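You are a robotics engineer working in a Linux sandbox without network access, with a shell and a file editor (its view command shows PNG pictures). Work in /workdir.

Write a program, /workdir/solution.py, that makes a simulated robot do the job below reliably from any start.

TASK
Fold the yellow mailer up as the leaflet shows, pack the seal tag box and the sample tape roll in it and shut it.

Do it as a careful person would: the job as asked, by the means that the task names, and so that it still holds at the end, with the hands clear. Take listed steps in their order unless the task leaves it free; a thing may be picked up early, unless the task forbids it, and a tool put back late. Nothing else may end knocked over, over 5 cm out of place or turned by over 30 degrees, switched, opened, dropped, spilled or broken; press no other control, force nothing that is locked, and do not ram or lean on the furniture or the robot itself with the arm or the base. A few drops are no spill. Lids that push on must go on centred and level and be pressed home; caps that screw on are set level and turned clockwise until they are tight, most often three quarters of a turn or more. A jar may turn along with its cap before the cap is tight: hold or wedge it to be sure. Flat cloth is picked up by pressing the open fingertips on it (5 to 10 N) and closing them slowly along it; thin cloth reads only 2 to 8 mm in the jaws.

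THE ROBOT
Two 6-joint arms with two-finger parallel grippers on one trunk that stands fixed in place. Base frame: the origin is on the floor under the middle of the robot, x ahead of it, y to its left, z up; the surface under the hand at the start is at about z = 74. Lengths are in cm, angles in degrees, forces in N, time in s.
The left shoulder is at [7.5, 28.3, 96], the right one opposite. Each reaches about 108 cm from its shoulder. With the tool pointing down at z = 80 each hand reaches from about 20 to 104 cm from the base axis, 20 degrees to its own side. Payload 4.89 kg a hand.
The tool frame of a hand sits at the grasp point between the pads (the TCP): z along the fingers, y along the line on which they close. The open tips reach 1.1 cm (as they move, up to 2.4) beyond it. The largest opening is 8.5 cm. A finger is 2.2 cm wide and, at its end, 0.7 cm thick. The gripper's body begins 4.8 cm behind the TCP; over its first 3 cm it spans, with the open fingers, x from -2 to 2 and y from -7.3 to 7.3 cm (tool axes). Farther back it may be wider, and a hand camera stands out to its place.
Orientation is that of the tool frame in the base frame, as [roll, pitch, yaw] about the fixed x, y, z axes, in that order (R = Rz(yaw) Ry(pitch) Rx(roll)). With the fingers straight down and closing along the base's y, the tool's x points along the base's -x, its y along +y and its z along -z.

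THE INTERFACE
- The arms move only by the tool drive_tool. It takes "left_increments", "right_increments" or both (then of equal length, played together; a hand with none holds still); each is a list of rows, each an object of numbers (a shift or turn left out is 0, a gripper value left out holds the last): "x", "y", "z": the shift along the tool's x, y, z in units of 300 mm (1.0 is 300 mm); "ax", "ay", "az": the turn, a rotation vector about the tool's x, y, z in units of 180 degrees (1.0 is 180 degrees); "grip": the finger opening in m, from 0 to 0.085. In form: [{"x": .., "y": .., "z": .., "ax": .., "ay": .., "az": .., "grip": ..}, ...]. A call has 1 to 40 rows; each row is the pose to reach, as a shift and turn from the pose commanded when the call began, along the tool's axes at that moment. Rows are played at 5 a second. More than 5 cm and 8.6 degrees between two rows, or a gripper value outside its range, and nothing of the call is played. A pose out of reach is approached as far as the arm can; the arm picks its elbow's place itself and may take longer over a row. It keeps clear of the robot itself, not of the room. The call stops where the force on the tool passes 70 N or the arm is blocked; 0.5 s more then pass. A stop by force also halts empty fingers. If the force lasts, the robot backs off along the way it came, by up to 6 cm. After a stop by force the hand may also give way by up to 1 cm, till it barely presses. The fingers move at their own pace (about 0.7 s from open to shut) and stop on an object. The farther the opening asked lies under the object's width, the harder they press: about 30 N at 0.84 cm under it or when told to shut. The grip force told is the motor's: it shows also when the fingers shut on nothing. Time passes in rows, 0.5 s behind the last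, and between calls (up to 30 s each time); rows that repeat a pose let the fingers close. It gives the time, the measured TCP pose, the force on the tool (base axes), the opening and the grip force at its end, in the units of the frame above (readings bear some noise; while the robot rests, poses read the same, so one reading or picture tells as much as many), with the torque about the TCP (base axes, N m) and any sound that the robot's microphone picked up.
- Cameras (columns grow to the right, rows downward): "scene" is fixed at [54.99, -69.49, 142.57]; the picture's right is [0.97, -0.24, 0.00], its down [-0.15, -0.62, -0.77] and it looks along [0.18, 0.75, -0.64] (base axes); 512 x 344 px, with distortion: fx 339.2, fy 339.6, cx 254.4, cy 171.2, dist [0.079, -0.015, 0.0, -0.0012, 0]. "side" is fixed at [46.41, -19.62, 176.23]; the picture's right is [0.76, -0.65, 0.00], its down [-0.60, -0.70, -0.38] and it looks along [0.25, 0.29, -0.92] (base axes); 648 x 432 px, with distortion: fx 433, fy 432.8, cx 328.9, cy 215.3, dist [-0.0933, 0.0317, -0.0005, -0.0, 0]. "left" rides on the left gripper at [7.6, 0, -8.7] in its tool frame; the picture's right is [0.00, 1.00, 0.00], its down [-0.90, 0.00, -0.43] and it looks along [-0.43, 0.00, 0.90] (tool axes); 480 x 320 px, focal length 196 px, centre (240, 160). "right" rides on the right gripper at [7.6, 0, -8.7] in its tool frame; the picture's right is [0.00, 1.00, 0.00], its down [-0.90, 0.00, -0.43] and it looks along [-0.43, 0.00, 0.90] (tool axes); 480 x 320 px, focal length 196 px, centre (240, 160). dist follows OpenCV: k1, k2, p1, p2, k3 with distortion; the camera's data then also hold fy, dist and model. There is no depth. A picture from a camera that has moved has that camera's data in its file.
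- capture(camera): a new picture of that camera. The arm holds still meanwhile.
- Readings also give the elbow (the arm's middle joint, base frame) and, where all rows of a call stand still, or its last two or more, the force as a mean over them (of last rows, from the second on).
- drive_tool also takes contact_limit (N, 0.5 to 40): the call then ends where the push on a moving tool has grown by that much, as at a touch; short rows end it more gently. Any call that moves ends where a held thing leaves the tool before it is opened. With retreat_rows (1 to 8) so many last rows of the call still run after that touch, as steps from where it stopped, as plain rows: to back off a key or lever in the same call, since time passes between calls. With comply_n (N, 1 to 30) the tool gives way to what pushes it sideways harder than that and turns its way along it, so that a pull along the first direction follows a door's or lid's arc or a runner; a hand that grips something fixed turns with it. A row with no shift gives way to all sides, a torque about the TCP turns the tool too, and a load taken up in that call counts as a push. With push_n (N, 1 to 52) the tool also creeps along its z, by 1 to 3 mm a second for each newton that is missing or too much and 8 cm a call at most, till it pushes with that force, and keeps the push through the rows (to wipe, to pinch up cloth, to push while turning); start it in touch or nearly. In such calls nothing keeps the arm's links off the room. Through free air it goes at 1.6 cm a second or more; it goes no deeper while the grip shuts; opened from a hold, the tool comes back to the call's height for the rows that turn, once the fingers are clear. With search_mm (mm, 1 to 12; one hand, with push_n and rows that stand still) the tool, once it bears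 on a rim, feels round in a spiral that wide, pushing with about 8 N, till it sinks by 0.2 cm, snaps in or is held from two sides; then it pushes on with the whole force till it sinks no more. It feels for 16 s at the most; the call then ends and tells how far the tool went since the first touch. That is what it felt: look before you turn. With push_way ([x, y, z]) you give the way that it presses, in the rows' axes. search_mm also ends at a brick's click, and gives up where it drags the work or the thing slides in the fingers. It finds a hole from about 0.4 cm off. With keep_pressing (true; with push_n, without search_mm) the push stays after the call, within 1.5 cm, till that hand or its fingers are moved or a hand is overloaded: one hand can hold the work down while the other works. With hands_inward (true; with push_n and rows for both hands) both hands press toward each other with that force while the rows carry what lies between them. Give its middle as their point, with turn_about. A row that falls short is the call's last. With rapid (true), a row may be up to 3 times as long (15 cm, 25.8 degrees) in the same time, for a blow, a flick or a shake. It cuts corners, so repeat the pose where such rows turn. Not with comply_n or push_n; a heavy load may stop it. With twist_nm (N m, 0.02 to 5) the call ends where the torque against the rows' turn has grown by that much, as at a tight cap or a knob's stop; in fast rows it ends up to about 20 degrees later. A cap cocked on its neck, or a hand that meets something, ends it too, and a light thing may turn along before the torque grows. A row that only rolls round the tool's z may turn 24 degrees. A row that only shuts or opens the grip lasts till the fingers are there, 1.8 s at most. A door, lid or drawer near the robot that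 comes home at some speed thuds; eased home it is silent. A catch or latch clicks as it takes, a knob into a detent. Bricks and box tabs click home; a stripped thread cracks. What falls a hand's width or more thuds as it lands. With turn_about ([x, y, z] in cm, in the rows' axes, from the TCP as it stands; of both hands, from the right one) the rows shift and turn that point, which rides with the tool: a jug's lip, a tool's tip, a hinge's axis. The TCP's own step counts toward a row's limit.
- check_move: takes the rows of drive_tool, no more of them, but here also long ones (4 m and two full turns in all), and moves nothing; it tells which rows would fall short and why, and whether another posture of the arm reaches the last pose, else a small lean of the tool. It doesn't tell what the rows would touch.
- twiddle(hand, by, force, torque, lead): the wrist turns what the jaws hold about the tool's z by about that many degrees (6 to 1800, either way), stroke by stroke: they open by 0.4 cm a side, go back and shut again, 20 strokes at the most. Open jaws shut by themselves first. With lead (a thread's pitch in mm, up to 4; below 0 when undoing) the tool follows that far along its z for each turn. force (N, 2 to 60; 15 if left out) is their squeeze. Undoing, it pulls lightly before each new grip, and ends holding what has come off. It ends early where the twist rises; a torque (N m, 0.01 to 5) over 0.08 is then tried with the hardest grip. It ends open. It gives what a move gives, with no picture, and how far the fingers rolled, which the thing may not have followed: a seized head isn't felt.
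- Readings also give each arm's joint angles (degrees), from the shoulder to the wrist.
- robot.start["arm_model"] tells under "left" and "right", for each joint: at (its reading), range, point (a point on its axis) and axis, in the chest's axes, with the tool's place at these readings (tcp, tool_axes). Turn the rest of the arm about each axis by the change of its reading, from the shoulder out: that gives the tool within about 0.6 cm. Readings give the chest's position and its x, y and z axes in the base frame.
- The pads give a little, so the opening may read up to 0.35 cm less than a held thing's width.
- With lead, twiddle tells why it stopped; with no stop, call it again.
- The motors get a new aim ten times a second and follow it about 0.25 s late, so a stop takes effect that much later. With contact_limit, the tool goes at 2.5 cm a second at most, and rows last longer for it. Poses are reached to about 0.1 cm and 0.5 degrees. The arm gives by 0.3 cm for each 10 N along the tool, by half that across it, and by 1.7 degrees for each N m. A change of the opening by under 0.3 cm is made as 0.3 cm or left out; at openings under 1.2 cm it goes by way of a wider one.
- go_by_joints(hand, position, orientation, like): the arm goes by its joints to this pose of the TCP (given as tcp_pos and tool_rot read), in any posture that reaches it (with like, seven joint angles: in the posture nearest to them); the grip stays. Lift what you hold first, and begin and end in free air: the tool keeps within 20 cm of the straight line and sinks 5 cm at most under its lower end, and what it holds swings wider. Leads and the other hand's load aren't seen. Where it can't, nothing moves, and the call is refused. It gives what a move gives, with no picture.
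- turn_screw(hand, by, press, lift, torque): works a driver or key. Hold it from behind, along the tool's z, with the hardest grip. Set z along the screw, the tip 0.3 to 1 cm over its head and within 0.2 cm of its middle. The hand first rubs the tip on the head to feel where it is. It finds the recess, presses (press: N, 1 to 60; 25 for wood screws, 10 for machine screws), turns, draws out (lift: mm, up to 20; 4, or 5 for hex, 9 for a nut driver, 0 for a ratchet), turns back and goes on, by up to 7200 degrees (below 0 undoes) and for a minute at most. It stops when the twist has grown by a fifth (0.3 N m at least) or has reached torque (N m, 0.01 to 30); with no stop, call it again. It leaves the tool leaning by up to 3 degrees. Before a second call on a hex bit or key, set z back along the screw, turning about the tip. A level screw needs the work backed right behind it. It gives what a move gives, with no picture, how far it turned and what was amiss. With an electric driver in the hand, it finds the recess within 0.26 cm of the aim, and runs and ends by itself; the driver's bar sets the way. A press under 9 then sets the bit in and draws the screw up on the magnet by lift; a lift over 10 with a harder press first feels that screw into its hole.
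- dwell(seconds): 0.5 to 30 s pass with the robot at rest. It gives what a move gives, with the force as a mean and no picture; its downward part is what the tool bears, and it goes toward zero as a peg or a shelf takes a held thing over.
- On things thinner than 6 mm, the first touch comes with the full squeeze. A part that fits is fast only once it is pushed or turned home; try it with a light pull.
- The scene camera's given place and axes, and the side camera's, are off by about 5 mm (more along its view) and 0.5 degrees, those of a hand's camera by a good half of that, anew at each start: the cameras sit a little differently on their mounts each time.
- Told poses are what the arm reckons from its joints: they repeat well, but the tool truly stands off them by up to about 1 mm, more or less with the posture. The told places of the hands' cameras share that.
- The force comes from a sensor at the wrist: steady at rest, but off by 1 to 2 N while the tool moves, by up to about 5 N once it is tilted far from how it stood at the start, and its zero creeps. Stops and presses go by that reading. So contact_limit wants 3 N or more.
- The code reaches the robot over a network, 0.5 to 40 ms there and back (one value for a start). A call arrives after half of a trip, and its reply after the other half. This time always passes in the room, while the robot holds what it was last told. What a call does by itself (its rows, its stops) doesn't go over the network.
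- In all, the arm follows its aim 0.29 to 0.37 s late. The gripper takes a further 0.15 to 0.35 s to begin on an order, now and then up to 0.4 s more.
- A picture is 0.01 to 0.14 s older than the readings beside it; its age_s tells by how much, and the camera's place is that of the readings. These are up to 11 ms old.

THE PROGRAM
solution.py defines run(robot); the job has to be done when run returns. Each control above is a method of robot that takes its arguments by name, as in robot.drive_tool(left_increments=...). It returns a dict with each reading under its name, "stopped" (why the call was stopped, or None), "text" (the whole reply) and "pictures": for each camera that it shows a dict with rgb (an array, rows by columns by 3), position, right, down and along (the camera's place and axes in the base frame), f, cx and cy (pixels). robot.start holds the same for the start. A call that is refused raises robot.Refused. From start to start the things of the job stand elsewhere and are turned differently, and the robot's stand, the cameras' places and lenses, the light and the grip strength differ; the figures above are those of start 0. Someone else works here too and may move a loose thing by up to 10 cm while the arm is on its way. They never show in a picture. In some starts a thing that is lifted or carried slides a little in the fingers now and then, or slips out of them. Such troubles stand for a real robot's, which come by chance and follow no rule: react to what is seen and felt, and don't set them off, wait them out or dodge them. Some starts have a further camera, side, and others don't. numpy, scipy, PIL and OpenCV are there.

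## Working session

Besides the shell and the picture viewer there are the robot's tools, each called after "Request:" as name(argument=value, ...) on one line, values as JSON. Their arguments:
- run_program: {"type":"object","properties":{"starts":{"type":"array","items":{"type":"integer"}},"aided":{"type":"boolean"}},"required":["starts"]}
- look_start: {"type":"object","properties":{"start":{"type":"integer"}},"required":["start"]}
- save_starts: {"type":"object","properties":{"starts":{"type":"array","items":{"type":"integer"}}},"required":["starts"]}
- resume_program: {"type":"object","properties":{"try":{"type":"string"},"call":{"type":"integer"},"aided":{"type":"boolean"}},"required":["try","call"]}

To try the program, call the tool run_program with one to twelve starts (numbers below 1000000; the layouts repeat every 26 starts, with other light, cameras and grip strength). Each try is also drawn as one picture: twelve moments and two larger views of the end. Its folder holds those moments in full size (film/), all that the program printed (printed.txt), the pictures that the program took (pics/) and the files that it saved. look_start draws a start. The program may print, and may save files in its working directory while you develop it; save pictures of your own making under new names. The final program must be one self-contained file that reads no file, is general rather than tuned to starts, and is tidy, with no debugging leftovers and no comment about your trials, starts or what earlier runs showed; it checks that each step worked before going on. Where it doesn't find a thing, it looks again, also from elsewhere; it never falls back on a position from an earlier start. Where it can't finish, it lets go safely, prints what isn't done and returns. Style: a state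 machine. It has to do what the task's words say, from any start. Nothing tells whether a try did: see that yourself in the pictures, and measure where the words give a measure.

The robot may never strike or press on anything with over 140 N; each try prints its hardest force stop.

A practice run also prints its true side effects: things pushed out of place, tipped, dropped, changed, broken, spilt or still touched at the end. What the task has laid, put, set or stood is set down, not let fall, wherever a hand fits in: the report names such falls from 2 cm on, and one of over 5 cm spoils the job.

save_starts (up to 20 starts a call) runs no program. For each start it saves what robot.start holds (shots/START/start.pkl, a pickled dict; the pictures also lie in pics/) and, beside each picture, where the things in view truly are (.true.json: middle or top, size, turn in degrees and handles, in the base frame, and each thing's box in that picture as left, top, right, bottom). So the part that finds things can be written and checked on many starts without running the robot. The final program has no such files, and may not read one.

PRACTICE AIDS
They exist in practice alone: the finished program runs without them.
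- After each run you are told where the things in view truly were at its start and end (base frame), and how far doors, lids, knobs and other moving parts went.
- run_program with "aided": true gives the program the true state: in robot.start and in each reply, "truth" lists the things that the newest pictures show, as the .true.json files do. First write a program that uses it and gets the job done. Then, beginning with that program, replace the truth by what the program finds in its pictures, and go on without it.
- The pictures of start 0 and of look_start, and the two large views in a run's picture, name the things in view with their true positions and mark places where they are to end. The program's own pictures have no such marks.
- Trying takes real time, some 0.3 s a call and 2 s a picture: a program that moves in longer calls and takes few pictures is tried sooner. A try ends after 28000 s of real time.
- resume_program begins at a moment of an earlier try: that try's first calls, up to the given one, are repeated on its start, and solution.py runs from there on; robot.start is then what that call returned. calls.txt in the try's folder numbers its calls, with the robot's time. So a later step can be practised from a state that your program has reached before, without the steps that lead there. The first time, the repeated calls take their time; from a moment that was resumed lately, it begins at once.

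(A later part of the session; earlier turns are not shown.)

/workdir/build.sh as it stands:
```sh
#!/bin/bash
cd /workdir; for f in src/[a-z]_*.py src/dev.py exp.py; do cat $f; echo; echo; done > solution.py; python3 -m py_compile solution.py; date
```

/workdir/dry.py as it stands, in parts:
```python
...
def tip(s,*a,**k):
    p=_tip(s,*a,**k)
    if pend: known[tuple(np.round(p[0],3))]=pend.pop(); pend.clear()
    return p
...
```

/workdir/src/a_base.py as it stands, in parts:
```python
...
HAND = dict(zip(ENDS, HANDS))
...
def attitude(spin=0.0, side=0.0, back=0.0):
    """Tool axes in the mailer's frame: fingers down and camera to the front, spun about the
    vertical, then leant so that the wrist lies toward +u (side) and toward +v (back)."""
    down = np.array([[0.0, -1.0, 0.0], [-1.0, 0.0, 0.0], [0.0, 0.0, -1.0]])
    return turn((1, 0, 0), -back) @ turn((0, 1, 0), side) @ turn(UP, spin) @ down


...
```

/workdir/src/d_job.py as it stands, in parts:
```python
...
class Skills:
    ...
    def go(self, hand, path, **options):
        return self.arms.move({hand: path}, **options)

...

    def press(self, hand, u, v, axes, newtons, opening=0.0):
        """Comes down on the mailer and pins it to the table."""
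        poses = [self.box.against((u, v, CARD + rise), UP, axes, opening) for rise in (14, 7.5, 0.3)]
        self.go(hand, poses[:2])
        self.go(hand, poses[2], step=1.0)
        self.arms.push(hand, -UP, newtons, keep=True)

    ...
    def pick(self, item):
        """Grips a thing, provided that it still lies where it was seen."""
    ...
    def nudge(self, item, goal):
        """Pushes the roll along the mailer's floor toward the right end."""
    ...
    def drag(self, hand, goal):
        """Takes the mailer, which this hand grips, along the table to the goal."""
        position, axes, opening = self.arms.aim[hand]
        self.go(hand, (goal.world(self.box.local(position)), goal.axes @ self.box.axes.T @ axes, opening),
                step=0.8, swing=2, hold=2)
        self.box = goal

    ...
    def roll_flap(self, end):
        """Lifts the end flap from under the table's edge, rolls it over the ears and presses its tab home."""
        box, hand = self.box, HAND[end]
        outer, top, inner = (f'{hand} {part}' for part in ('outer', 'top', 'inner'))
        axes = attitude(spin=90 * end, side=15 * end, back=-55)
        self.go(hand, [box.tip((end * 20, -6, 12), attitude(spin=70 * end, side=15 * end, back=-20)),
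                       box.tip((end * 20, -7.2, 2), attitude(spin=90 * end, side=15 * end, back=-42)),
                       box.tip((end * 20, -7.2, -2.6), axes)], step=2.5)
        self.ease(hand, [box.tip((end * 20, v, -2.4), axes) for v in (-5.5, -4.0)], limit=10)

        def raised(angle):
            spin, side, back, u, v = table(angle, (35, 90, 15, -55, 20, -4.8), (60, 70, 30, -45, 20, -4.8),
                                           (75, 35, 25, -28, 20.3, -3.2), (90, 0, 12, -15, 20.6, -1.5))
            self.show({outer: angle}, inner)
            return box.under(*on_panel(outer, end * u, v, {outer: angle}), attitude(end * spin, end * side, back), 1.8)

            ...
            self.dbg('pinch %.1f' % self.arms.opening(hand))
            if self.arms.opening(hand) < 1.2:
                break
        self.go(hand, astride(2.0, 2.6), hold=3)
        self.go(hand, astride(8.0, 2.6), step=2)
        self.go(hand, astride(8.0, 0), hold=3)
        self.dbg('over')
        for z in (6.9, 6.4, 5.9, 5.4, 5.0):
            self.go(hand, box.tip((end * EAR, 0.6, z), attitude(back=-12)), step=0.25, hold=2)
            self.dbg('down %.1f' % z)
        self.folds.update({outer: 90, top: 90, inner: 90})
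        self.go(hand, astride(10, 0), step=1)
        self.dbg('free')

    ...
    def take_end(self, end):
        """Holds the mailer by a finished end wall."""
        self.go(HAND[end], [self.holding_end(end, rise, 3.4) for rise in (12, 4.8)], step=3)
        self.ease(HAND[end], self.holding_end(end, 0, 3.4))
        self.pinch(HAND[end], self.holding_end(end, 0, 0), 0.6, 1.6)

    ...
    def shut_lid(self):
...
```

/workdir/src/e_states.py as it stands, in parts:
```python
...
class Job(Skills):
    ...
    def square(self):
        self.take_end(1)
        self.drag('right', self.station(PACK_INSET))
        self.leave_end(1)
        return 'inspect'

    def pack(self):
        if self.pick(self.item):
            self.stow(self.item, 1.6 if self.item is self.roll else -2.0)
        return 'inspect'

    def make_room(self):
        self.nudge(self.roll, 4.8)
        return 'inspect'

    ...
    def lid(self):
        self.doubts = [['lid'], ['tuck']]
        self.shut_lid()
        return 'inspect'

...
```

View /workdir/start0/pics/000_side.png

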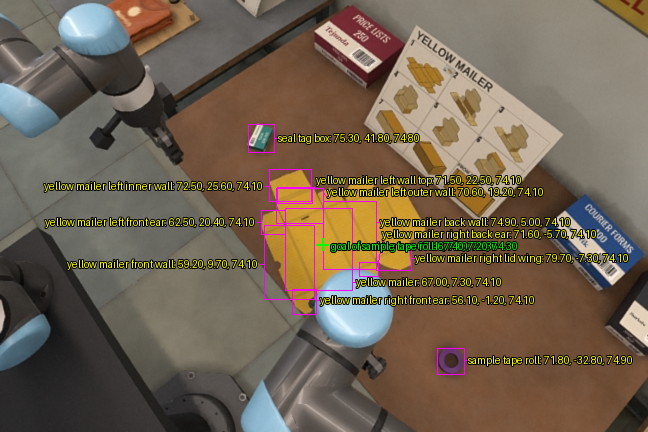

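```bash
cd /workdir && cp -r src tmp/src_036pre && python3 - <<'E'
import re
s=open('src/d_job.py').read()
s=s.replace("""axes = attitude(spin=90 * end, side=15 * end, back=-55)
        self.go(hand, [box.tip((end * 20, -6, 12), attitude(spin=70 * end, side=15 * end, back=-20)),
                       box.tip((end * 20, -7.2, 2), attitude(spin=90 * end, side=15 * end, back=-42)),""","""axes = attitude(spin=90 * end, side=5 * end, back=-55)
        self.go(hand, [box.tip((end * 20, -6, 12), attitude(spin=70 * end, side=10 * end, back=-20)),
                       box.tip((end * 20, -7.2, 2), attitude(spin=90 * end, side=8 * end, back=-42)),""")
s=s.replace("(35, 90, 15, -55, 20, -4.8), (60, 70, 30, -45, 20, -4.8)","(35, 90, 5, -55, 20, -4.8), (60, 70, 30, -45, 20, -4.8)")
open('src/d_job.py','w').write(s)
E
./build.sh; Q=1 python3 dry.py 0 crease pack; grep -n "raised" -A4 tmp/src_034pre/d_job.py | head -30;  grep -n "def raised" -B8 -A4 runs/034_start19/*.py 2>/dev/null | head -40; ls runs/034_start19 | head -50
```

```text
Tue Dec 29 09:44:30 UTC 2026
  -- crease lifted Rj4=10.8  
  -- walls front up Rj4=10.8  
  -- roll_end lift Rj4=7.6  
  -- roll_end lift Lj4=7.7  
0 53.2 t=316 crease walls overfold ears ears roll_end roll_end
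110:        self.dbg('raised')
111-
112-    def overfold_walls(self):
113-        box = self.box
114-        self.press('left', -19, 0, attitude(spin=-90, side=-15), opening=6.0, newtons=30, clear=12)
--
184:        def raised(angle):
185-            spin, side, back, u, v = table(angle, (35, 90, 0, -55, 20, -4.8), (60, 70, 30, -45, 20, -4.8),
186-                                           (75, 35, 25, -28, 20.3, -3.2), (90, 0, 12, -15, 20.6, -1.5))
187-            self.show({outer: angle}, inner)
188-            return box.under(*on_panel(outer, end * u, v, {outer: angle}), attitude(end * spin, end * side, back), 1.8)
--
193:        self.go(hand, [raised(x) for x in steps(0, 90, 5)], step=1.4, swing=7)
194-        self.dbg('lift')
195-        self.go(hand, [astride(9.8, 0, 8), astride(8.3, 6, 8)], step=0.3, hold=3)
196-        self.go(hand, astride(3.6, 6, 6), step=0.7)
197-        self.dbg('in')
747-        """Lifts the end flap from under the table's edge, rolls it over the ears and presses its tab home."""
748-        box, hand = self.box, HAND[end]
749-        outer, top, inner = (f'{hand} {part}' for part in ('outer', 'top', 'inner'))
750-        axes = attitude(spin=90 * end, back=-55)
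751-        self.go(hand, [box.tip((end * 20, v, z), axes) for v, z in ((-11, 12), (-9, 2), (-8, -2.6), (-5, -2.4))], step=3)
752-        if not self.go(hand, box.tip((end * 20, -4.0, -2.4), axes), limit=8):
753-            raise Trouble('edge')
754-
755:        def raised(angle):
756-            spin, side, back, u, v = table(angle, (35, 90, 0, -55, 20, -4.8), (60, 70, 30, -45, 20, -4.8),
757-                                           (75, 35, 25, -28, 20.3, -3.2), (90, 0, 12, -15, 20.6, -1.5))
758-            self.show({outer: angle}, inner)
759-            return box.under(*on_panel(outer, end * u, v, {outer: angle}), attitude(end * spin, end * side, back), 1.8)
calls.txt
film
film.png
log.txt
look01.pkl
look02.pkl
look03.pkl
look04.pkl
look05.pkl
look06.pkl
look07.pkl
look08.pkl
look09.pkl
look10.pkl
look11.pkl
look12.pkl
look13.pkl
look14.pkl
look15.pkl
look16.pkl
look17.pkl
look18.pkl
look19.pkl
look20.pkl
look21.pkl
look22.pkl
look23.pkl
pics
printed.txt
solution.py
```

```bash
cd /workdir && cat src/x_check.txt; cat kin_hull.py
```

```text
class Checker:
    """virtual robot: asks the real one by check_move"""
    def __init__(s,real):
        s.real=real; s.start={k:v for k,v in real.reply.items() if k not in('truth','pictures')}; s.pose=dict(real.aim); s.t=0; s.tag=''; s.n=0
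    def reply(s):
        r={'stopped':None,'text':'','t':s.t}
        for h,(p,R,o) in s.pose.items():
            r[h+'_tcp_pos']=list(p); r[h+'_tool_rot']=list(Rotation.from_matrix(R).as_euler('xyz',degrees=True)); r[h+'_opening']=o; r[h+'_ft_force']=[0,0,0]; r[h+'_grip_force']=0
        return r
    def dwell(s,seconds): return s.reply()
    def drive_tool(s,left_increments=None,right_increments=None,**k):
        for h,rr in (('left',left_increments),('right',right_increments)):
            if not rr: continue
            p,R,o=s.pose[h]
            P=[(p+R@np.array([r['x'],r['y'],r['z']])*30,R@Rotation.from_rotvec(np.pi*np.array([r['ax'],r['ay'],r['az']])).as_matrix(),r['grip']*100) for r in rr]
            s.pose[h]=P[-1]
            if np.linalg.norm(P[-1][0]-p)<2 and len(P)<12: continue
            P=P[::-1][::2][::-1]; a=to_numbers(s.real.aim[h]); b=to_numbers(P[0]); P=[to_pose(a+(b-a)*t) for t in (.25,.5,.75)]+P
            r=s.real.robot.check_move(**{h+'_increments':s.real.rows(h,P)}); t=r['text']; s.n+=1
            if s.n==1: print(t[:300])
            if 'short by' in t:
                import re; m=re.findall(r'row (\d+): ([^;]*); short by ([\d.]+)',t); w=max(m,key=lambda e:float(e[2])); q=P[int(w[0])-1]
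                print('  !',s.job.state,h,len(m),w[1][:30],w[2],s.job.box.local(q[0]+q[1][:,2]*2.4).round(),to_numbers(q)[3:7].round())
        return s.reply()
def check_all(real,edge):
    global fit_mailer
    keep=fit_mailer,Item.find; print('EDGE',edge)
    r=Checker(real); j=Dev(r); r.job=j; j.edge=Frame(edge,0,-90); j.box=j.station(6.5); j.dbg=j.cmp=lambda *a,**k:None
    j.look=lambda poses:(j.arms.move(poses),[])[1]; j.has_grip=lambda it:True
    fit_mailer=lambda v,f,*a,**k:(f,{},1); Item.find=lambda s,*a,**k:s.frame
    for it,y in zip(j.items,(-35,36)): it.frame=Frame(edge+12,y,-90)
    st='crease'
    while st!='done': j.state=st; st=getattr(j,st)()
    fit_mailer,Item.find=keep
import numpy as np
def cloud(o):
    reach=np.sqrt(32.5-(o/2-.47)**2)-3.27; P=[]; pad=[]
    def bar(a,b,xs,out=P):
        a,b=np.array(a,float),np.array(b,float)
        for t in np.linspace(0,1,int(np.linalg.norm(b-a)/.6)+2):
            for x in xs:
                for sg in (-1,1): p=a+(b-a)*t; out.append((x,sg*p[0],p[1]))
    for y in (0,.6): bar((o/2+y,reach),(o/2+y,reach-3.75),(-1.05,-.35,.35,1.05),pad)
    bar((o/2+.8,reach-3.3),(o/2+3.2,reach-4.9),(-1.2,0,1.2))
    bar((o/2+3.2,reach-4.9),(6.2+.13*o,-6.3),(-.8,0,.8)); bar((6.2+.13*o,-6.3),(5.5+.13*o,-8),(-.8,0,.8)); bar((5.5+.13*o,-8),(3.7,-9.3),(-.8,0,.8))
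    bar((o/2+1.8,reach-4.9),(1.8,-7.3),(-1.9,1.9)); bar((o/2+.8,reach-4.9),(.8,-7.3),(-1.9,1.9))
    for z in np.arange(-7.8,-22,-.8):
        for a in np.arange(0,6.28,.2): P.append((3.9*np.cos(a),3.9*np.sin(a),z))
    for x in np.arange(-6,9.8,.7):
        w=2 if x<6 else 4.4
        for z in (-8,-9.8,-11.6):
            for y in np.arange(-w,w+.1,.8 if (z==-8 or x<-5.5 or x>9) else 2*w): P.append((x,y,z))
    return np.array(pad),np.array(P)
```

```bash
cd /workdir && python3 - <<'E'
s=open('src/d_job.py').read()
s=s.replace('''    def press(self, hand, u, v''','''    def step_aside(self, working):
        """Takes the other hand out of the way of this one."""
        end = 1 if working == 'left' else -1
        self.go(HAND[end], self.box.tip((end * 26, 0, 24), attitude()))

    def press(self, hand, u, v''')
open('src/d_job.py','w').write(s)
s=open('src/e_states.py').read()
s=s.replace('''        self.take_end(1)
        self.drag('right\'''','''        self.step_aside('right')
        self.take_end(1)
        self.drag('right\'''')
s=s.replace('''        if self.pick(self.item):
            self.stow''','''        self.step_aside(self.item.hand)
        if self.pick(self.item):
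            self.stow''')
s=s.replace('''        self.nudge(self.roll, 4.8)''','''        self.step_aside('right')
        self.nudge(self.roll, 4.8)''')
s=s.replace('''        self.shut_lid()''','''        self.step_aside('right')
        self.shut_lid()''')
open('src/e_states.py','w').write(s)
E
./build.sh; python3 dry.py 0 crease
```

```text
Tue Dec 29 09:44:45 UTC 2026
  -- crease lifted Rj4=10.8  
  -- walls lid up  Rbody:tuck=0.0 
  -- walls seen 1.00 ba  Rbody:tuck=0.0 
  -- walls front up Rj4=10.8 Rbody:front=0.1 
  -- overfold back over  Rbody:tuck=0.0 
  -- overfold end  Rbody:tuck=0.0 
  -- roll_end lift Rj4=7.6  
  -- roll_end down 6.9  Rbody:tuck=0.1 
  -- roll_end down 6.4  Rbody:tuck=0.1 
  -- roll_end down 5.9  Rbody:tuck=0.1 
  -- roll_end lift Lj4=7.7  
  -- tuck tuck over hands=2.2  
  -- tuck end hands=2.2  
0 53.2 t=465 crease walls overfold ears ears roll_end roll_end pack make_room pack wing wing tuck lid
```

```bash
cd /workdir && sed -i 's/box.tip((end \* EAR, 0.6, z), attitude(back=-12))/box.tip((end * EAR, 0.2, z), attitude(back=-15))/' src/d_job.py && ./build.sh && python3 dry.py 0 crease pack | tail -5
```

```text
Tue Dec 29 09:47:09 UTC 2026
  -- overfold back over  Rbody:tuck=0.0 
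  -- overfold end  Rbody:tuck=0.0 
  -- roll_end lift Rj4=7.6  
  -- roll_end lift Lj4=7.7  
0 53.2 t=316 crease walls overfold ears ears roll_end roll_end
```

Request:
run_program(starts=[0,4,19], aided=true)

```text
start 0: the program ran to its end; ended at 750 s after 365 calls; force stops 0; side effects: none; picture: runs/036_start0/film.png
truly, at the start (base frame, cm): yellow mailer middle [67.0, 7.3, 74.1], turned -107.0 degrees; seal tag box middle [75.3, 41.8, 74.8], turned -149.0 degrees; yellow mailer inside top [67.4, 7.2, 74.3], turned -107.0 degrees; sample tape roll middle [71.8, -32.8, 74.9], turned -80.0 degrees; yellow mailer right inner wall middle [61.6, -11.0, 74.1], turned to -0.0 degrees (shut 90.0, open 0.0); yellow mailer right wall top middle [62.5, -7.8, 74.1], turned to -0.0 degrees (shut 90.0, open 0.0); yellow mailer right front ear middle [56.1, -1.2, 74.1], turned to -0.0 degrees (shut 90.0, open 0.0); yellow mailer right outer wall middle [63.5, -4.6, 74.1], turned to -0.0 degrees (shut 90.0, open 0.0); yellow mailer left front ear middle [62.5, 20.4, 74.1], turned to -0.0 degrees (shut 90.0, open 0.0); yellow mailer right back ear middle [71.6, -5.7, 74.1], turned to 0.0 degrees (shut 90.0, open 0.0); yellow mailer left inner wall middle [72.5, 25.6, 74.1], turned to -0.0 degrees (shut 90.0, open 0.0); yellow mailer left wall top middle [71.5, 22.5, 74.1], turned to -0.0 degrees (shut 90.0, open 0.0); yellow mailer left outer wall middle [70.6, 19.2, 74.1], turned to -0.0 degrees (shut 90.0, open 0.0); yellow mailer front wall middle [59.2, 9.7, 74.1], turned to 0.0 degrees (shut 90.0, open 0.0); yellow mailer right lid wing middle [79.7, -7.3, 74.1], turned to 0.0 degrees (shut 90.0, open 0.0); yellow mailer back wall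 middle [74.9, 5.0, 74.1], turned to -0.0 degrees (shut 90.0, open 0.0)
truly, at the end (base frame, cm): yellow mailer middle [55.8, -0.1, 74.1], turned -90.0 degrees; seal tag box middle [75.3, 41.8, 74.8], turned -149.0 degrees; yellow mailer inside top [56.2, -0.1, 74.3], turned -90.0 degrees; sample tape roll middle [71.8, -32.8, 74.9], turned -80.0 degrees; yellow mailer tuck flap middle [61.6, -0.2, 92.9], turned to 0.9 degrees (shut 90.0, open 0.0); yellow mailer left lid wing middle [61.4, 10.3, 85.2], turned to 0.1 degrees (shut 90.0, open 0.0); yellow mailer right lid wing middle [61.3, -10.6, 85.2], turned to 0.0 degrees (shut 90.0, open 0.0); yellow mailer lid middle [61.4, -0.2, 85.2], turned to 0.6 degrees (shut 90.0, open 0.0); yellow mailer right inner wall middle [55.7, -15.2, 79.5], turned to 10.0 degrees (shut 90.0, open 0.0); yellow mailer left back ear middle [58.9, 9.1, 77.1], turned to 83.7 degrees (shut 90.0, open 0.0); yellow mailer left front ear middle [50.6, 8.9, 77.8], turned to 89.1 degrees (shut 90.0, open 0.0); yellow mailer right back ear middle [58.8, -9.5, 77.1], turned to 81.8 degrees (shut 90.0, open 0.0); yellow mailer right wall top middle [55.7, -15.4, 76.2], turned to 67.8 degrees (shut 90.0, open 0.0); yellow mailer right front ear middle [50.5, -9.4, 77.8], turned to 82.5 degrees (shut 90.0, open 0.0); yellow mailer back wall middle [61.1, -0.2, 77.2], turned to 87.6 degrees (shut 90.0, open 0.0); yellow mailer left outer wall middle [55.9, 12.3, 74.2], turned to 0.2 degrees (shut 90.0, open 0.0)
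truly, parts that move: yellow mailer right inner wall turns from 90 (shut) to 0 (open) degrees: -0 at the start, -0 to 109.3 on the way, 10 at the end; yellow mailer right wall top turns from 90 (shut) to 0 (open) degrees: -0 at the start, -0 to 133.3 on the way, 67.8 at the end; yellow mailer right front ear turns from 90 (shut) to 0 (open) degrees: -0 at the start, -0 to 151.1 on the way, 82.5 at the end; yellow mailer right outer wall turns from 90 (shut) to 0 (open) degrees: -0 at the start, -0.4 to 90.4 on the way, 15.9 at the end; yellow mailer left front ear turns from 90 (shut) to 0 (open) degrees: -0 at the start, -0 to 154.9 on the way, 89.1 at the end; yellow mailer right back ear turns from 90 (shut) to 0 (open) degrees: 0 at the start, -69.3 to 149.1 on the way, 81.8 at the end; yellow mailer left inner wall turns from 90 (shut) to 0 (open) degrees: -0 at the start, -0 to 0.4 on the way, 0.4 at the end; yellow mailer left wall top turns from 90 (shut) to 0 (open) degrees: -0 at the start, -0.2 to 1.1 on the way, 0.9 at the end

start 4: the program ran to its end; ended at 749 s after 371 calls; force stops 0; side effects: none; picture: runs/036_start4/film.png
truly, at the start (base frame, cm): yellow mailer middle [83.9, -5.9, 74.1], turned 145.0 degrees; seal tag box middle [82.4, 17.3, 74.8], turned -120.0 degrees; yellow mailer inside top [83.7, -6.2, 74.3], turned 145.0 degrees; sample tape roll middle [81.6, -37.2, 74.9], turned -123.0 degrees; yellow mailer tuck flap middle [70.1, -25.4, 74.1], turned to -0.0 degrees (shut 90.0, open 0.0); yellow mailer right inner wall middle [68.3, 5.2, 74.1], turned to -0.0 degrees (shut 90.0, open 0.0); yellow mailer lid middle [74.5, -19.1, 74.1], turned to -0.0 degrees (shut 90.0, open 0.0); yellow mailer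 right lid wing middle [66.0, -13.1, 74.1], turned to 0.0 degrees (shut 90.0, open 0.0); yellow mailer right wall top middle [71.0, 3.3, 74.1], turned to -0.0 degrees (shut 90.0, open 0.0); yellow mailer right front ear middle [79.4, 7.2, 74.1], turned to -0.0 degrees (shut 90.0, open 0.0); yellow mailer right outer wall middle [73.8, 1.3, 74.1], turned to -0.0 degrees (shut 90.0, open 0.0); yellow mailer left lid wing middle [83.0, -25.1, 74.1], turned to 0.0 degrees (shut 90.0, open 0.0); yellow mailer back wall middle [79.2, -12.6, 74.1], turned to -0.0 degrees (shut 90.0, open 0.0); yellow mailer right back ear middle [70.1, -5.9, 74.1], turned to 0.0 degrees (shut 90.0, open 0.0); yellow mailer left back ear middle [88.4, -18.9, 74.1], turned to 0.0 degrees (shut 90.0, open 0.0); yellow mailer front wall middle [88.6, 0.8, 74.1], turned to 0.0 degrees (shut 90.0, open 0.0)
truly, at the end (base frame, cm): yellow mailer middle [65.9, 0.0, 74.1], turned -90.0 degrees; seal tag box middle [76.2, 35.0, 74.8], turned -179.0 degrees; yellow mailer inside top [66.3, 0.0, 74.3], turned -90.0 degrees; sample tape roll middle [81.6, -37.2, 74.9], turned -123.0 degrees; yellow mailer tuck flap middle [71.2, 0.0, 92.9], turned to 1.0 degrees (shut 90.0, open 0.0); yellow mailer right lid wing middle [71.2, -10.5, 85.3], turned to -0.8 degrees (shut 90.0, open 0.0); yellow mailer left lid wing middle [71.2, 10.4, 85.2], turned to 0.1 degrees (shut 90.0, open 0.0); yellow mailer lid middle [71.2, 0.0, 85.2], turned to 0.9 degrees (shut 90.0, open 0.0); yellow mailer right inner wall middle [65.8, -14.5, 78.8], turned to 36.7 degrees (shut 90.0, open 0.0); yellow mailer left back ear middle [68.9, 9.5, 77.1], turned to 77.4 degrees (shut 90.0, open 0.0); yellow mailer right back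 ear middle [68.8, -9.4, 77.1], turned to 79.1 degrees (shut 90.0, open 0.0); yellow mailer left front ear middle [60.7, 9.2, 77.8], turned to 85.9 degrees (shut 90.0, open 0.0); yellow mailer right front ear middle [60.6, -9.2, 77.8], turned to 83.5 degrees (shut 90.0, open 0.0); yellow mailer right wall top middle [65.8, -15.4, 75.7], turned to 62.9 degrees (shut 90.0, open 0.0); yellow mailer right outer wall middle [65.8, -12.4, 74.7], turned to 11.2 degrees (shut 90.0, open 0.0); yellow mailer back wall middle [71.1, 0.0, 77.2], turned to 88.8 degrees (shut 90.0, open 0.0)
truly, parts that move: yellow mailer tuck flap turns from 90 (shut) to 0 (open) degrees: -0 at the start, -0 to 1.1 on the way, 1 at the end; yellow mailer right inner wall turns from 90 (shut) to 0 (open) degrees: -0 at the start, -0 to 110.6 on the way, 36.7 at the end; yellow mailer lid turns from 90 (shut) to 0 (open) degrees: -0 at the start, -0.3 to 8.5 on the way, 0.9 at the end; yellow mailer right lid wing turns from 90 (shut) to 0 (open) degrees: 0 at the start, -0.8 to 0.1 on the way, -0.8 at the end; yellow mailer right wall top turns from 90 (shut) to 0 (open) degrees: -0 at the start, -0 to 114.1 on the way, 62.9 at the end; yellow mailer right front ear turns from 90 (shut) to 0 (open) degrees: -0 at the start, -0 to 152.6 on the way, 83.5 at the end; yellow mailer right outer wall turns from 90 (shut) to 0 (open) degrees: -0 at the start, -2 to 90.4 on the way, 11.2 at the end; yellow mailer left lid wing turns from 90 (shut) to 0 (open) degrees: 0 at the start, 0 to 0.2 on the way, 0.1 at the end

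start 19: the program ran to its end; ended at 715 s after 363 calls; force stops 0; side effects: none; picture: runs/036_start19/film.png
truly, at the start (base frame, cm): yellow mailer middle [78.0, 8.0, 74.1], turned -103.0 degrees; seal tag box middle [68.1, 27.9, 74.8], turned 145.0 degrees; yellow mailer inside top [78.4, 7.9, 74.3], turned -103.0 degrees; sample tape roll middle [78.1, -21.2, 74.9], turned -95.0 degrees; yellow mailer left front ear middle [72.7, 20.8, 74.1], turned to -0.0 degrees (shut 90.0, open 0.0); yellow mailer front wall middle [70.1, 9.8, 74.1], turned to 0.0 degrees (shut 90.0, open 0.0); yellow mailer left wall top middle [81.5, 23.4, 74.1], turned to -0.0 degrees (shut 90.0, open 0.0); yellow mailer left inner wall middle [82.3, 26.6, 74.1], turned to -0.0 degrees (shut 90.0, open 0.0); yellow mailer left outer wall middle [80.8, 20.1, 74.1], turned to -0.0 degrees (shut 90.0, open 0.0); yellow mailer right front ear middle [67.7, -1.2, 74.1], turned to -0.0 degrees (shut 90.0, open 0.0); yellow mailer left back ear middle [88.4, 17.2, 74.1], turned to 0.0 degrees (shut 90.0, open 0.0)
truly, at the end (base frame, cm): yellow mailer middle [60.9, -0.1, 74.1], turned -90.0 degrees; seal tag box middle [66.0, 36.2, 74.8], turned 146.0 degrees; yellow mailer inside top [61.3, -0.1, 74.3], turned -90.0 degrees; sample tape roll middle [75.8, -33.5, 74.9], turned -96.0 degrees; yellow mailer tuck flap middle [66.6, -0.1, 92.9], turned to 1.2 degrees (shut 90.0, open 0.0); yellow mailer left lid wing middle [66.5, 10.3, 85.2], turned to 0.1 degrees (shut 90.0, open 0.0); yellow mailer right lid wing middle [66.4, -10.5, 85.2], turned to -0.9 degrees (shut 90.0, open 0.0); yellow mailer lid middle [66.4, -0.1, 85.2], turned to 0.6 degrees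 (shut 90.0, open 0.0); yellow mailer right inner wall middle [60.9, -14.6, 78.9], turned to 34.5 degrees (shut 90.0, open 0.0); yellow mailer left back ear middle [64.0, 9.4, 77.1], turned to 77.3 degrees (shut 90.0, open 0.0); yellow mailer right back ear middle [63.9, -9.5, 77.1], turned to 80.0 degrees (shut 90.0, open 0.0); yellow mailer left front ear middle [55.8, 9.2, 77.8], turned to 83.6 degrees (shut 90.0, open 0.0); yellow mailer right front ear middle [55.7, -9.2, 77.8], turned to 84.9 degrees (shut 90.0, open 0.0); yellow mailer right wall top middle [60.9, -15.5, 75.7], turned to 62.5 degrees (shut 90.0, open 0.0); yellow mailer right outer wall middle [60.9, -12.4, 74.8], turned to 11.7 degrees (shut 90.0, open 0.0); yellow mailer back wall middle [66.2, -0.1, 77.2], turned to 87.8 degrees (shut 90.0, open 0.0)
truly, parts that move: yellow mailer left front ear turns from 90 (shut) to 0 (open) degrees: -0 at the start, -0 to 153.1 on the way, 83.6 at the end; yellow mailer front wall turns from 90 (shut) to 0 (open) degrees: 0 at the start, 0 to 102.2 on the way, 51.8 at the end; yellow mailer left wall top turns from 90 (shut) to 0 (open) degrees: -0 at the start, -0.2 to 1.2 on the way, 0.9 at the end; yellow mailer left inner wall turns from 90 (shut) to 0 (open) degrees: -0 at the start, -0 to 0.2 on the way, 0.2 at the end; yellow mailer left outer wall turns from 90 (shut) to 0 (open) degrees: -0 at the start, -0 to 0.7 on the way, 0.2 at the end; yellow mailer right front ear turns from 90 (shut) to 0 (open) degrees: -0 at the start, -0 to 155.3 on the way, 84.9 at the end; yellow mailer left back ear turns from 90 (shut) to 0 (open) degrees: 0 at the start, -69.2 to 141.9 on the way, 77.3 at the end; yellow mailer right inner wall turns from 90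 (shut) to 0 (open) degrees: -0 at the start, -0 to 110.4 on the way, 34.5 at the end
```

```bash
cd /workdir; ./lg 036_start0 170 | head -120
```

```text
== survey t=0 c=0
*1 survey 0.95 (66.7 7.6 -106.4) d[0.11 0.38] -0.1 edge 53.17 -90.6 | 0.84 (72 -33) [-0.16 0.28] | 0.87 (75 42) [ 0.03 -0.03]
== turn t=2 c=3
== survey t=15 c=7
*2 survey 0.96 (68.3 1.2 -89.6) d[0.16 0.3 ] -0.1 edge 53.17 -90.6 | 0.87 (71 -33) [0.37 0.33] | 0.90 (75 43) [ 0.39 -1.13]
== turn t=17 c=10
== survey t=29 c=14
*3 survey 0.95 (60.3 -0.1 -90.3) d[0.1 0.21] -0.3 edge 53.28 -90.6 | 0.86 (72 -33) [-0.21 0.3 ] | 0.90 (75 43) [ 0.41 -1.12]
== calibrate t=32 c=17
*6 calibrated edge 53.54 -90.16 (60.6 -0.2 -90.8) d[-0.02 -0.08] 0.2 
== crease t=44 c=26
 lifted d[0.04 2.62] 0.8 t61 bw=60 fw=5 L[-1 -4 19] R [ 1 1 -3]
== walls t=79 c=37
*7 seen 0.97 back=25 front=-2 (60.6 -0.4 -90.5) d[-0.09 -0.12] 0.3 bw=24 fw=1 
 lid up d[-0.09 -0.04] 0.3 bw=86 fw=1 lid=8 L[-5 -6 35] R [ 1 1 -1]
*8 seen 0.98 back=40 front=-2 (60.6 -0.4 -90.7) d[-0.14 -0.05] 0.5 bw=38 fw=1 
 front up d[-0.12 0.07] 1.0 bw=38 fw=100 L[-4 -3 34] R [ 2 -3 -4]
*9 seen 0.97 back=39 front=48 (60.7 -0.3 -89.9) d[-0 -0.14] 0.3 bw=38 
== overfold t=137 c=64
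 back over d[-0.02 -0.14] 0.2 bw=160 fw=50 lbe=-69 lid=2 rbe=-69 L[ 2 -2 29] R [ 0 -2 11]
 STOP row 5 (left hand): the held thing left the tool; the commanded pose is now the measured o
*10 seen 0.97 back=95 front=47 (60.7 -0.3 -89.8) d[-0.01 -0.14] 0.1 bw=95 lbe=-36 lid=1 rbe=-36 
== ears -1 t=182 c=81
 pinched 0.28 L[-0 -0 -0] R [ 1 1 -1]
 front upright d[-0.05 0.06] 0.2 bw=90 fw=91 rbe=-36 L[-0 -0 -0] R [1 0 0]
 ear over d[0.04 0.08] -0.1 bw=85 lbe=144 L[-1 -0 -1] R [-0 1 2]
 ear over d[ 0.02 -0.02] 0.4 lbe=79 lfe=155 L[ 0 1 -0] R [ 1 -1 1]
*12 seen 0.96 back=84 front=49 lbe=-45 lfe=82 (60.7 -0.3 -89.8) d[-0.04 -0.11] -0.2 bw=85 lbe=78 lfe=85 lwt=1 rbe=-36 
== ears -1 t=238 c=106
 pinched 0.28 L[ 0 -1 0] R [ 1 1 -1]
 front upright d[0.01 0.03] 0.1 lfe=85 L[ 0 -0 0] R [ 0 -0 -0]
 ear over d[0.02 0.09] -0.1 bw=80 lbe=147 L[-1 -0 -1] R [ 1 1 -0]
 ear over d[ 0 -0.01] 0.4 lbe=84 lfe=155 L[ 0 0 -1] R [ 1 -1 0]
*13 seen 0.97 back=80 front=49 lbe=86 lfe=90 (60.9 -0.4 -89.7) d[-0.04 -0.07] 0.2 bw=81 lbe=84 lfe=89 rbe=-36 
== ears 1 t=292 c=127
 pinched 0.28 L[-1 1 -2] R [-0 0 0]
 front upright d[ 0 -0.1] -0.2 lfe=89 L[-0 1 3] R [-0 -0 -0]
 ear over d[-0.07 -0.06] 0.3 bw=75 rbe=149 L[-1 -0 5] R [ 2 1 -2]
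 ear over d[-0.03 -0.16] -0.3 rbe=82 rfe=151 L[-1 -2 2] R [ 2 1 -1]
*14 seen 0.97 back=76 front=49 rbe=86 rfe=82 (60.9 -0.3 -89.8) d[-0.01 -0.07] 0.1 bw=77 lbe=84 lfe=89 lwt=1 rbe=82 rfe=82 
== roll_end 1 t=344 c=148
 pinched 0.28 L[-1 1 -2] R [ 0 -0 0]
 front upright d[ 0.07 -0.06] -0.3 bw=78 rfe=82 L[ 0 -1 3] R [ 0 -0 -0]
 back pushed d[-0.05 -0.08] -0.2 t1 bw=93 lid=5 L[ 0 -1 1] R [ 0 -0 0]
 back free d[-0.05 -0.01] -0.3 lid=1 L[0 0 2] R [ 0 -0 -0]
 lift d[-0.01 -0.02] 0.2 bw=86 row=20 L[ 1 -1 2] R [-0 1 -0]
 in d[-0.01 -0.02] 0.2 L[ 0 -0 2] R [-0 0 0]
 pinch 0.4 d[ 0.03 -0.08] -0.2 rbe=91 rfe=90 L[ 2 -1 2] R [-1 1 -1]
 over d[-0.01 -0.02] 0.2 rbe=82 rfe=83 L[ 1 -0 2] R [ 1 1 -1]
 down 6.9 d[-0.01 -0 ] -0.1 L[ 1 -0 2] R [0 0 0]
 down 6.4 d[-0.01 -0.02] 0.2 L[ 1 -0 2] R [ 1 -0 0]
 down 5.9 d[-0.01 -0.02] 0.2 L[ 1 -1 2] R [0 1 0]
 down 5.4 d[-0.01 -0.02] 0.2 L[ 1 -1 2] R [-0 1 -0]
 down 5.0 d[-0.01 -0.08] -0.1 L[ 1 -1 2] R [0 0 0]
 free d[-0.01 -0.02] 0.2 L[ 1 -0 1] R [-0 0 0]
*15 seen 0.96 back=85 front=48 ro=15 (56.0 0.1 -90.4) d[ 0.09 -0.12] 0.0 bw=86 lbe=84 lfe=89 rbe=82 rfe=82 
== roll_end 1 t=425 c=191
 pinched 0.28 L[-1 1 -2] R [-0 0 0]
 front upright d[ 0.12 -0.02] -0.1 t1 L[-0 -0 0] R [-1 0 0]
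 back pushed d[ 0.1 -0.08] -0.8 bw=91 L[ 1 -1 0] R [-0 0 -0]
 back free d[ 0.12 -0.07] -0.5 L[ 1 -0 2] R [ 0 -0 -0]
 lift d[ 0.09 -0 ] -0.1 bw=87 rbe=89 rfe=89 riw=5 row=87 rwt=5 L[0 0 1] R [ 1 0 -0]
 in d[0.09 0.02] -0.1 riw=44 row=89 rwt=98 L[ 1 1 -0] R [-1 -0 2]
 pinch 1.0 d[ 0.03 -0 ] -0.2 riw=109 rwt=69 L[-1 -3 2] R [ 1 2 -3]
 over d[ 0.11 -0.02] -0.4 rbe=84 rfe=87 riw=59 row=50 rwt=55 L[ 0 -0 1] R [-0 1 -0]
 down 6.9 d[ 0.11 -0.02] -0.4 L[ 1 -0 1] R [ 0 -0 0]
 down 6.4 d[ 0.11 -0.02] -0.4 L[ 0 -0 1] R [-0 0 0]
 down 5.9 d[ 0.11 -0.02] -0.4 L[ 0 -0 1] R [ 0 -0 1]
 down 5.4 d[ 0.11 -0.02] -0.4 riw=62 rwt=58 L[ 1 -1 1] R [ 0 1 -0]
 down 5.0 d[ 0.09 -0.02] -0.3 L[ 0 -0 -2] R [1 1 6]
 free d[ 0.11 -0.02] -0.4 riw=59 rwt=55 L[ 1 -0 1] R [-0 0 0]
*16 seen 0.97 back=85 front=48 ro=45 (55.9 0.0 -90.5) d[ 0.09 -0.13] 0.2 bw=86 lbe=84 lfe=89 rbe=82 rfe=83 riw=58 row=49 rwt=54 
== roll_end 1 t=506 c=234
 pinched 0.28 L[-1 1 -2] R [ 0 -1 0]
 front upright d[ 0.14 -0.12] -0.2 bw=85 L[ 1 -0 2] R [ 0 -1 0]
 back pushed d[ 0.2 -0 ] -0.1 bw=91 L[ 1 -0 2] R [0 1 1]
 back free d[ 0.2 -0 ] -0.1 rbe=87 L[0 0 1] R [-0 0 0]
 lift d[ 0.19 -0.02] -0.3 L[ 0 -0 1] R [ 1 -0 -0]
 in d[-0.05 0.04] 0.8 rbe=94 rfe=94 riw=21 row=11 rwt=131 L[-3 -0 0] R [3 1 2]
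 pinch 0.4 d[ 0.15 -0 ] -0.2 rbe=92 rfe=92 riw=40 row=6 rwt=119 L[ 0 -0 1] R [ 0 0 -1]
 over d[ 0.17 -0.02] -0.4 rbe=82 rfe=83 riw=14 row=23 rwt=74 L[0 0 2] R [ 0 1 -1]
 down 6.9 d[ 0.17 -0.02] -0.4 L[ 1 -0 2] R [0 0 0]
 down 6.4 d[ 0.17 -0.02] -0.4 L[1 0 2] R [-0 1 -0]
 down 5.9 d[ 0.17 -0.02] -0.4 L[1 0 2] R [0 0 0]
 down 5.4 d[ 0.17 -0.02] -0.4 L[1 0 2] R [ 0 0 -0]
 down 5.0 d[ 0.17 -0.02] -0.4 L[1 0 2] R [-0 0 0]
 free d[ 0.2 -0 ] -0.1 L[ 0 -0 1] R [0 2 0]
*17 seen 0.96 back=87 front=48 ro=37 (56.0 -0.1 -90.5) d[ 0.04 -0.16] -0.0 bw=88 lbe=84 lfe=89 rbe=82 rfe=83 riw=14 rwt=74 
== roll_end 1 t=586 c=277
 pinched 0.28 L[-1 0 -1] R [-0 0 0]
 front upright d[ 0.08 -0.05] -0.6 t1 bw=87 L[ 0 -1 1] R [0 0 0]
 back pushed d[ 0.1 -0.07] 0.0 bw=91 L[-0 -1 1] R [-0 -0 0]
 back free d[ 0.1 -0.07] 0.0 L[0 0 1] R [ 0 -0 0]
 lift d[ 0.1 -0.07] 0.0 L[ 1 -0 2] R [ 0 -0 -1]
 in d[ 0.07 -0.08] -0.1 riw=16 row=3 rwt=77 L[-0 -1 1] R [ 0 -0 0]
 pinch 0.4 d[ 0.09 -0.08] -0.1 t1 rbe=92 rfe=91 riw=11 row=16 rwt=69 L[ 1 -1 3] R [-0 -0 -0]
 over d[ 0.09 -0.08] -0.1 rbe=82 rfe=83 L[-0 -0 1] R [ 1 -0 0]
 down 6.9 d[ 0.09 -0.08] -0.1 L[ 0 -1 1] R [ 1 0 -0]
 down 6.4 d[ 0.09 -0.08] -0.1 L[ 0 -1 1] R [ 1 -1 0]
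 down 5.9 d[ 0.09 -0.08] -0.1 L[ 1 -0 1] R [0 0 0]
 down 5.4 d[ 0.09 -0.08] -0.1 L[ 1 -0 1] R [ 0 0 -0]
 down 5.0 d[ 0.09 -0.08] -0.1 L[ 1 -0 1] R [ 0 -0 0]
 free d[ 0.1 -0.07] 0.0 L[ 0 -0 1] R [ 0 -0 0]
*18 seen 0.95 back=89 front=48 ro=30 (56.0 0.0 -90.4) d[ 0.08 -0.16] -0.1 bw=89 lbe=84 lfe=89 rbe=82 rfe=82 riw=11 rwt=69 
== roll_end 1 t=667 c=320
 pinched 0.28 L[-1 0 -1] R [ 1 -0 -0]
 front upright d[ 0.15 -0.11] -0.3 bw=88 L[ 0 -0 1] R [ 1 -1 -0]
 back pushed d[ 0.12 -0.01] -0.3 bw=91 L[ 1 -0 1] R [1 0 0]
 back free d[ 0.12 -0.01] -0.3 L[ 0 -0 1] R [ 0 -0 0]
 lift d[ 0.12 -0.01] -0.3 L[ 1 -0 1] R [ 1 -0 -1]
 in d[ 0.13 -0 ] -0.2 row=12 L[ 0 -0 1] R [1 0 0]
 pinch 0.4 d[ 0.13 -0 ] -0.2 rbe=92 rfe=92 row=16 L[ 0 -0 2] R [ 1 1 -0]
 over d[ 0.13 -0 ] -0.2 rbe=82 rfe=83 L[ 1 -0 1] R [ 1 0 -0]
 down 6.9 d[ 0.13 -0 ] -0.2 L[1 0 1] R [ 1 -0 0]
 down 6.4 d[ 0.13 -0 ] -0.2 L[-0 0 1] R [ 1 -0 -0]
 down 5.9 d[ 0.13 -0 ] -0.2 L[1 0 1] R [ 1 -0 0]
 down 5.4 d[ 0.13 -0 ] -0.2 L[1 0 0] R [ 1 -0 0]
 down 5.0 d[ 0.13 -0 ] -0.2 L[ 1 -0 1] R [ 1 0 -0]
 free d[ 0.12 -0.01] -0.3 L[-0 -0 0] R [1 0 0]
*19 seen 0.96 back=87 front=48 ro=30 (56.0 -0.1 -90.4) d[ 0.07 -0.14] -0.3 bw=88 lbe=84 lfe=89 rbe=82 rfe=82 riw=10 rwt=68 
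```

```bash
cd /workdir && for s in 4 19; do ./lg 036_start$s 150 | grep -v -e '^== \(survey\|turn\)' -e 'survey' -e 'down [65]' -e pinched -e 'front upright' | awk '/== roll_end/{n++} n<3' ; echo; done
```

```text
== park t=2 c=3
 grip 4.51 14.2 L[-0 1 1] R [-0 0 -0]
 set down 0.00 L[-0 1 4] R [ 0 -1 -0]
== calibrate t=90 c=44
*10 calibrated edge 63.50 -90.02 (70.7 0.0 -89.8) d[-0.12 -0.03] -0.2 
== crease t=102 c=53
 lifted d[-0.08 2.67] 0.3 t61 bw=60 fw=5 L[-0 -4 19] R [-0 2 -3]
== walls t=138 c=64
*11 seen 0.98 back=25 front=-6 (70.6 0.0 -89.4) d[-0.02 0.11] -0.0 bw=25 fw=1 
 lid up d[-0.03 0.11] 0.1 bw=86 fw=1 lid=8 L[-3 -4 35] R [ 0 2 -2]
*12 seen 0.98 back=41 front=-2 (70.8 -0.1 -89.8) d[-0.15 -0.08] 0.2 bw=39 fw=1 
 front up d[-0.13 0.04] 0.8 bw=38 fw=102 L[-2 -3 34] R [ 1 -1 -3]
*13 seen 0.96 back=39 front=49 (70.9 -0.0 -89.1) d[-0.09 -0.11] 0.2 bw=38 tf=1 
== overfold t=193 c=91
 back over d[-0.09 -0.1 ] 0.2 bw=160 fw=50 lbe=-69 lid=2 rbe=-69 L[ 2 -2 29] R [ 1 -2 11]
 STOP row 5 (left hand): the held thing left the tool; the commanded pose is now the measured o
*14 seen 0.97 back=94 front=48 (70.8 -0.0 -89.0) d[-0.09 -0.01] 0.3 bw=94 lbe=-36 lid=1 rbe=-36 tf=1 
== ears -1 t=241 c=108
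 ear over d[-0.01 0.19] -0.5 bw=85 lbe=142 L[ 1 1 -0] R [0 1 0]
 ear over d[-0.01 0.13] 0.0 lbe=78 lfe=157 L[ 1 3 -1] R [ 1 -0 0]
*16 seen 0.97 back=84 front=50 lbe=86 lfe=90 (71.0 -0.1 -89.4) d[-0.14 -0.03] 0.4 lbe=78 lfe=86 lwt=1 rbe=-36 tf=1 
== ears 1 t=294 c=133
 ear over d[-0.16 0.11] 0.4 bw=76 rbe=144 L[-1 1 1] R [ 1 2 -2]
 ear over d[-0.1 0.01] -0.2 rbe=79 rfe=153 L[ 0 -1 1] R [ 0 2 -2]
*17 seen 0.96 back=77 front=50 rbe=82 rfe=82 (71.1 -0.1 -89.5) d[-0.03 -0.01] 0.1 bw=78 lbe=78 lfe=86 rbe=79 rfe=84 
== roll_end 1 t=346 c=154
 back pushed d[ 0 -0.03] -0.1 bw=93 lid=5 L[ 1 -1 -0] R [ 0 1 -0]
 back free d[ 0 -0.03] -0.1 lid=1 L[ 1 1 -0] R [-0 0 -0]
 lift d[-0.02 0.02] 0.0 bw=85 rbe=89 rfe=89 riw=4 row=89 rwt=5 L[ 0 1 -0] R [ 1 1 -0]
 in d[-0.02 0.04] 0.3 riw=52 rwt=98 L[0 0 1] R [-1 0 1]
 pinch 1.0 d[-0.06 0.02] -0.1 t1 riw=111 rwt=70 L[-1 -1 3] R [ 2 2 -5]
 over d[-0 0.02] 0.0 rbe=83 rfe=87 riw=60 row=51 rwt=55 L[1 1 1] R [ 1 1 -1]
 free d[-0 0.02] 0.0 rbe=83 riw=60 row=50 L[ 1 -0 1] R [ 1 1 -0]
*18 seen 0.97 back=84 front=49 ro=45 (65.9 0.0 -90.2) d[ 0.03 -0.1 ] 0.1 bw=85 lbe=78 lfe=86 rbe=82 rfe=84 riw=59 row=50 rwt=50 
== roll_end 1 t=427 c=197
 back pushed d[ 0.08 -0.04] -0.3 bw=92 fw=92 lid=6 L[ 1 -1 -2] R [0 1 0]
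 back free d[0.08 0.05] -0.2 fw=90 lid=1 rbe=88 L[ 1 0 -1] R [ 1 0 -0]
 lift d[0.06 0.02] -0.6 row=48 L[ 2 -0 0] R [ 0 1 -1]
 in d[-0.1 0.12] 0.5 rbe=93 rfe=93 row=3 rwt=114 L[-1 1 -0] R [1 1 1]
 pinch 0.3 d[-0 0.04] -0.2 t1 riw=72 row=5 rwt=102 L[0 1 1] R [ 0 0 -0]
 over d[-0 0.04] -0.2 rbe=81 rfe=84 riw=34 row=24 rwt=63 L[1 0 0] R [ 0 1 -1]
 free d[-0 0.04] -0.2 t1 row=20 L[1 1 1] R [ 1 1 -1]
*19 seen 0.95 back=87 front=49 ro=37 (65.9 -0.1 -90.1) d[-0.03 -0.1 ] -0.0 bw=88 lbe=78 lfe=86 rbe=79 rfe=82 riw=34 row=20 rwt=63 

== park t=3 c=3
 grip 5.57 20.1 L[-1 -0 0] R [0 1 0]
 set down 0.00 L[-0 -0 -0] R [1 1 3]
 grip 4.07 0.0 L[1 0 0] R [ 0 0 -0]
== calibrate t=66 c=36
*9 calibrated edge 58.56 -90.03 (64.9 0.3 -89.3) d[ 0.04 -0.12] -0.1 
== crease t=78 c=45
 lifted d[0.07 2.68] 0.4 t61 bw=61 fw=5 L[-1 -2 19] R [ 0 -1 -1]
== walls t=113 c=56
*10 seen 0.98 back=27 front=2 (65.0 0.2 -89.3) d[-0.03 -0.18] 0.1 bw=26 fw=1 
 lid up d[-0.04 -0.17] 0.1 bw=86 fw=1 lid=8 L[-2 -5 34] R [-1 -0 1]
*11 seen 0.98 back=40 front=1 (65.1 0.1 -89.8) d[-0.14 -0.2 ] 0.6 bw=38 fw=1 
 front up d[-0.14 -0.02] 1.3 bw=38 fw=102 L[-1 -3 35] R [-0 -2 -2]
*12 seen 0.98 back=39 front=48 (65.1 0.3 -88.4) d[ 0.01 -0.21] -0.2 bw=38 
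== overfold t=168 c=83
 back over d[ 0.02 -0.2 ] -0.0 bw=160 fw=50 lbe=-69 lid=2 rbe=-69 L[ 1 -1 29] R [ 0 -3 12]
 STOP row 5 (left hand): the held thing left the tool; the commanded pose is now the measured o
*13 seen 0.97 back=94 front=47 (65.1 0.3 -88.3) d[ 0.06 -0.15] 0.2 bw=94 lbe=-35 rbe=-35 
== ears -1 t=215 c=100
 ear over d[0.09 0.06] -0.5 t1 bw=84 lbe=142 L[2 1 2] R [-0 -0 1]
 ear over d[ 0.05 -0.04] 0.1 t1 lbe=77 lfe=153 L[1 3 2] R [ 0 -2 1]
*15 seen 0.96 back=83 front=50 lbe=86 lfe=82 (65.1 0.3 -88.1) d[ 0.05 -0.03] 0.1 lbe=77 lfe=84 lwt=1 rbe=-35 
== ears 1 t=268 c=125
 ear over d[-0.09 0.11] 0.8 bw=80 rbe=146 L[-0 1 4] R [ 0 -1 -0]
 ear over d[-0.05 0.03] 0.2 rbe=80 rfe=155 L[-1 -0 4] R [-1 -1 0]
*16 seen 0.96 back=80 front=50 rbe=86 rfe=86 (65.2 0.4 -88.3) d[ 0.05 -0.01] 0.1 bw=80 lbe=77 lfe=84 lwt=1 rbe=80 rfe=85 
== roll_end 1 t=320 c=146
 back pushed d[0.05 0 ] -0.3 bw=93 lid=5 L[1 0 1] R [-0 0 0]
 back free d[0.08 0.07] 0.1 lid=1 L[-0 0 2] R [-0 -0 0]
 lift d[-0 0.08] 0.3 bw=86 rbe=89 rfe=89 riw=4 row=89 rwt=5 L[-0 1 2] R [ 1 0 -0]
 in d[0.04 0.08] 0.4 riw=52 rwt=98 L[1 1 2] R [-0 0 1]
 pinch 1.0 d[-0 0.02] 0.0 riw=110 rwt=70 L[-2 -1 4] R [ 2 2 -4]
 over d[0.06 0.06] -0.1 rbe=83 rfe=87 riw=57 row=51 rwt=55 L[0 1 2] R [ 1 1 -0]
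 free d[0.08 0.06] 0.0 rbe=83 riw=57 row=50 L[0 0 2] R [ 0 1 -0]
*17 seen 0.96 back=85 front=49 ro=45 (61.0 0.0 -90.1) d[ 0.11 -0.15] 0.2 bw=85 lbe=77 lfe=84 rbe=82 rfe=85 riw=57 row=50 rwt=51 
== roll_end 1 t=399 c=189
 back pushed d[ 0.13 -0.03] -0.4 bw=92 fw=92 lid=6 L[-0 -0 0] R [0 0 0]
 back free d[0.1 0.01] -0.1 t1 fw=90 lid=1 rbe=87 L[-0 1 2] R [ 0 -0 -0]
 lift d[0.1 0 ] -0.2 t1 bw=87 rbe=84 row=48 L[0 1 1] R [ 1 -0 -0]
 in d[-0 0.08] 0.3 bw=90 rbe=92 rfe=92 riw=63 rwt=110 L[-2 1 0] R [1 1 1]
 pinch 0.3 d[0.08 0.06] 0.0 t1 riw=70 row=4 rwt=104 L[1 2 3] R [-1 -0 -1]
 over d[0.06 0 ] -0.3 t1 rbe=80 rfe=85 riw=34 row=23 rwt=63 L[-0 1 2] R [ 0 1 -1]
 free d[0.06 0 ] -0.3 t1 L[-0 1 2] R [ 0 1 -0]
*18 seen 0.95 back=87 front=49 ro=37 (61.0 0.1 -89.9) d[ 0.08 -0.14] 0.3 bw=88 lbe=77 lfe=84 rbe=80 rfe=85 riw=34 row=23 rwt=63 tf=1 
```

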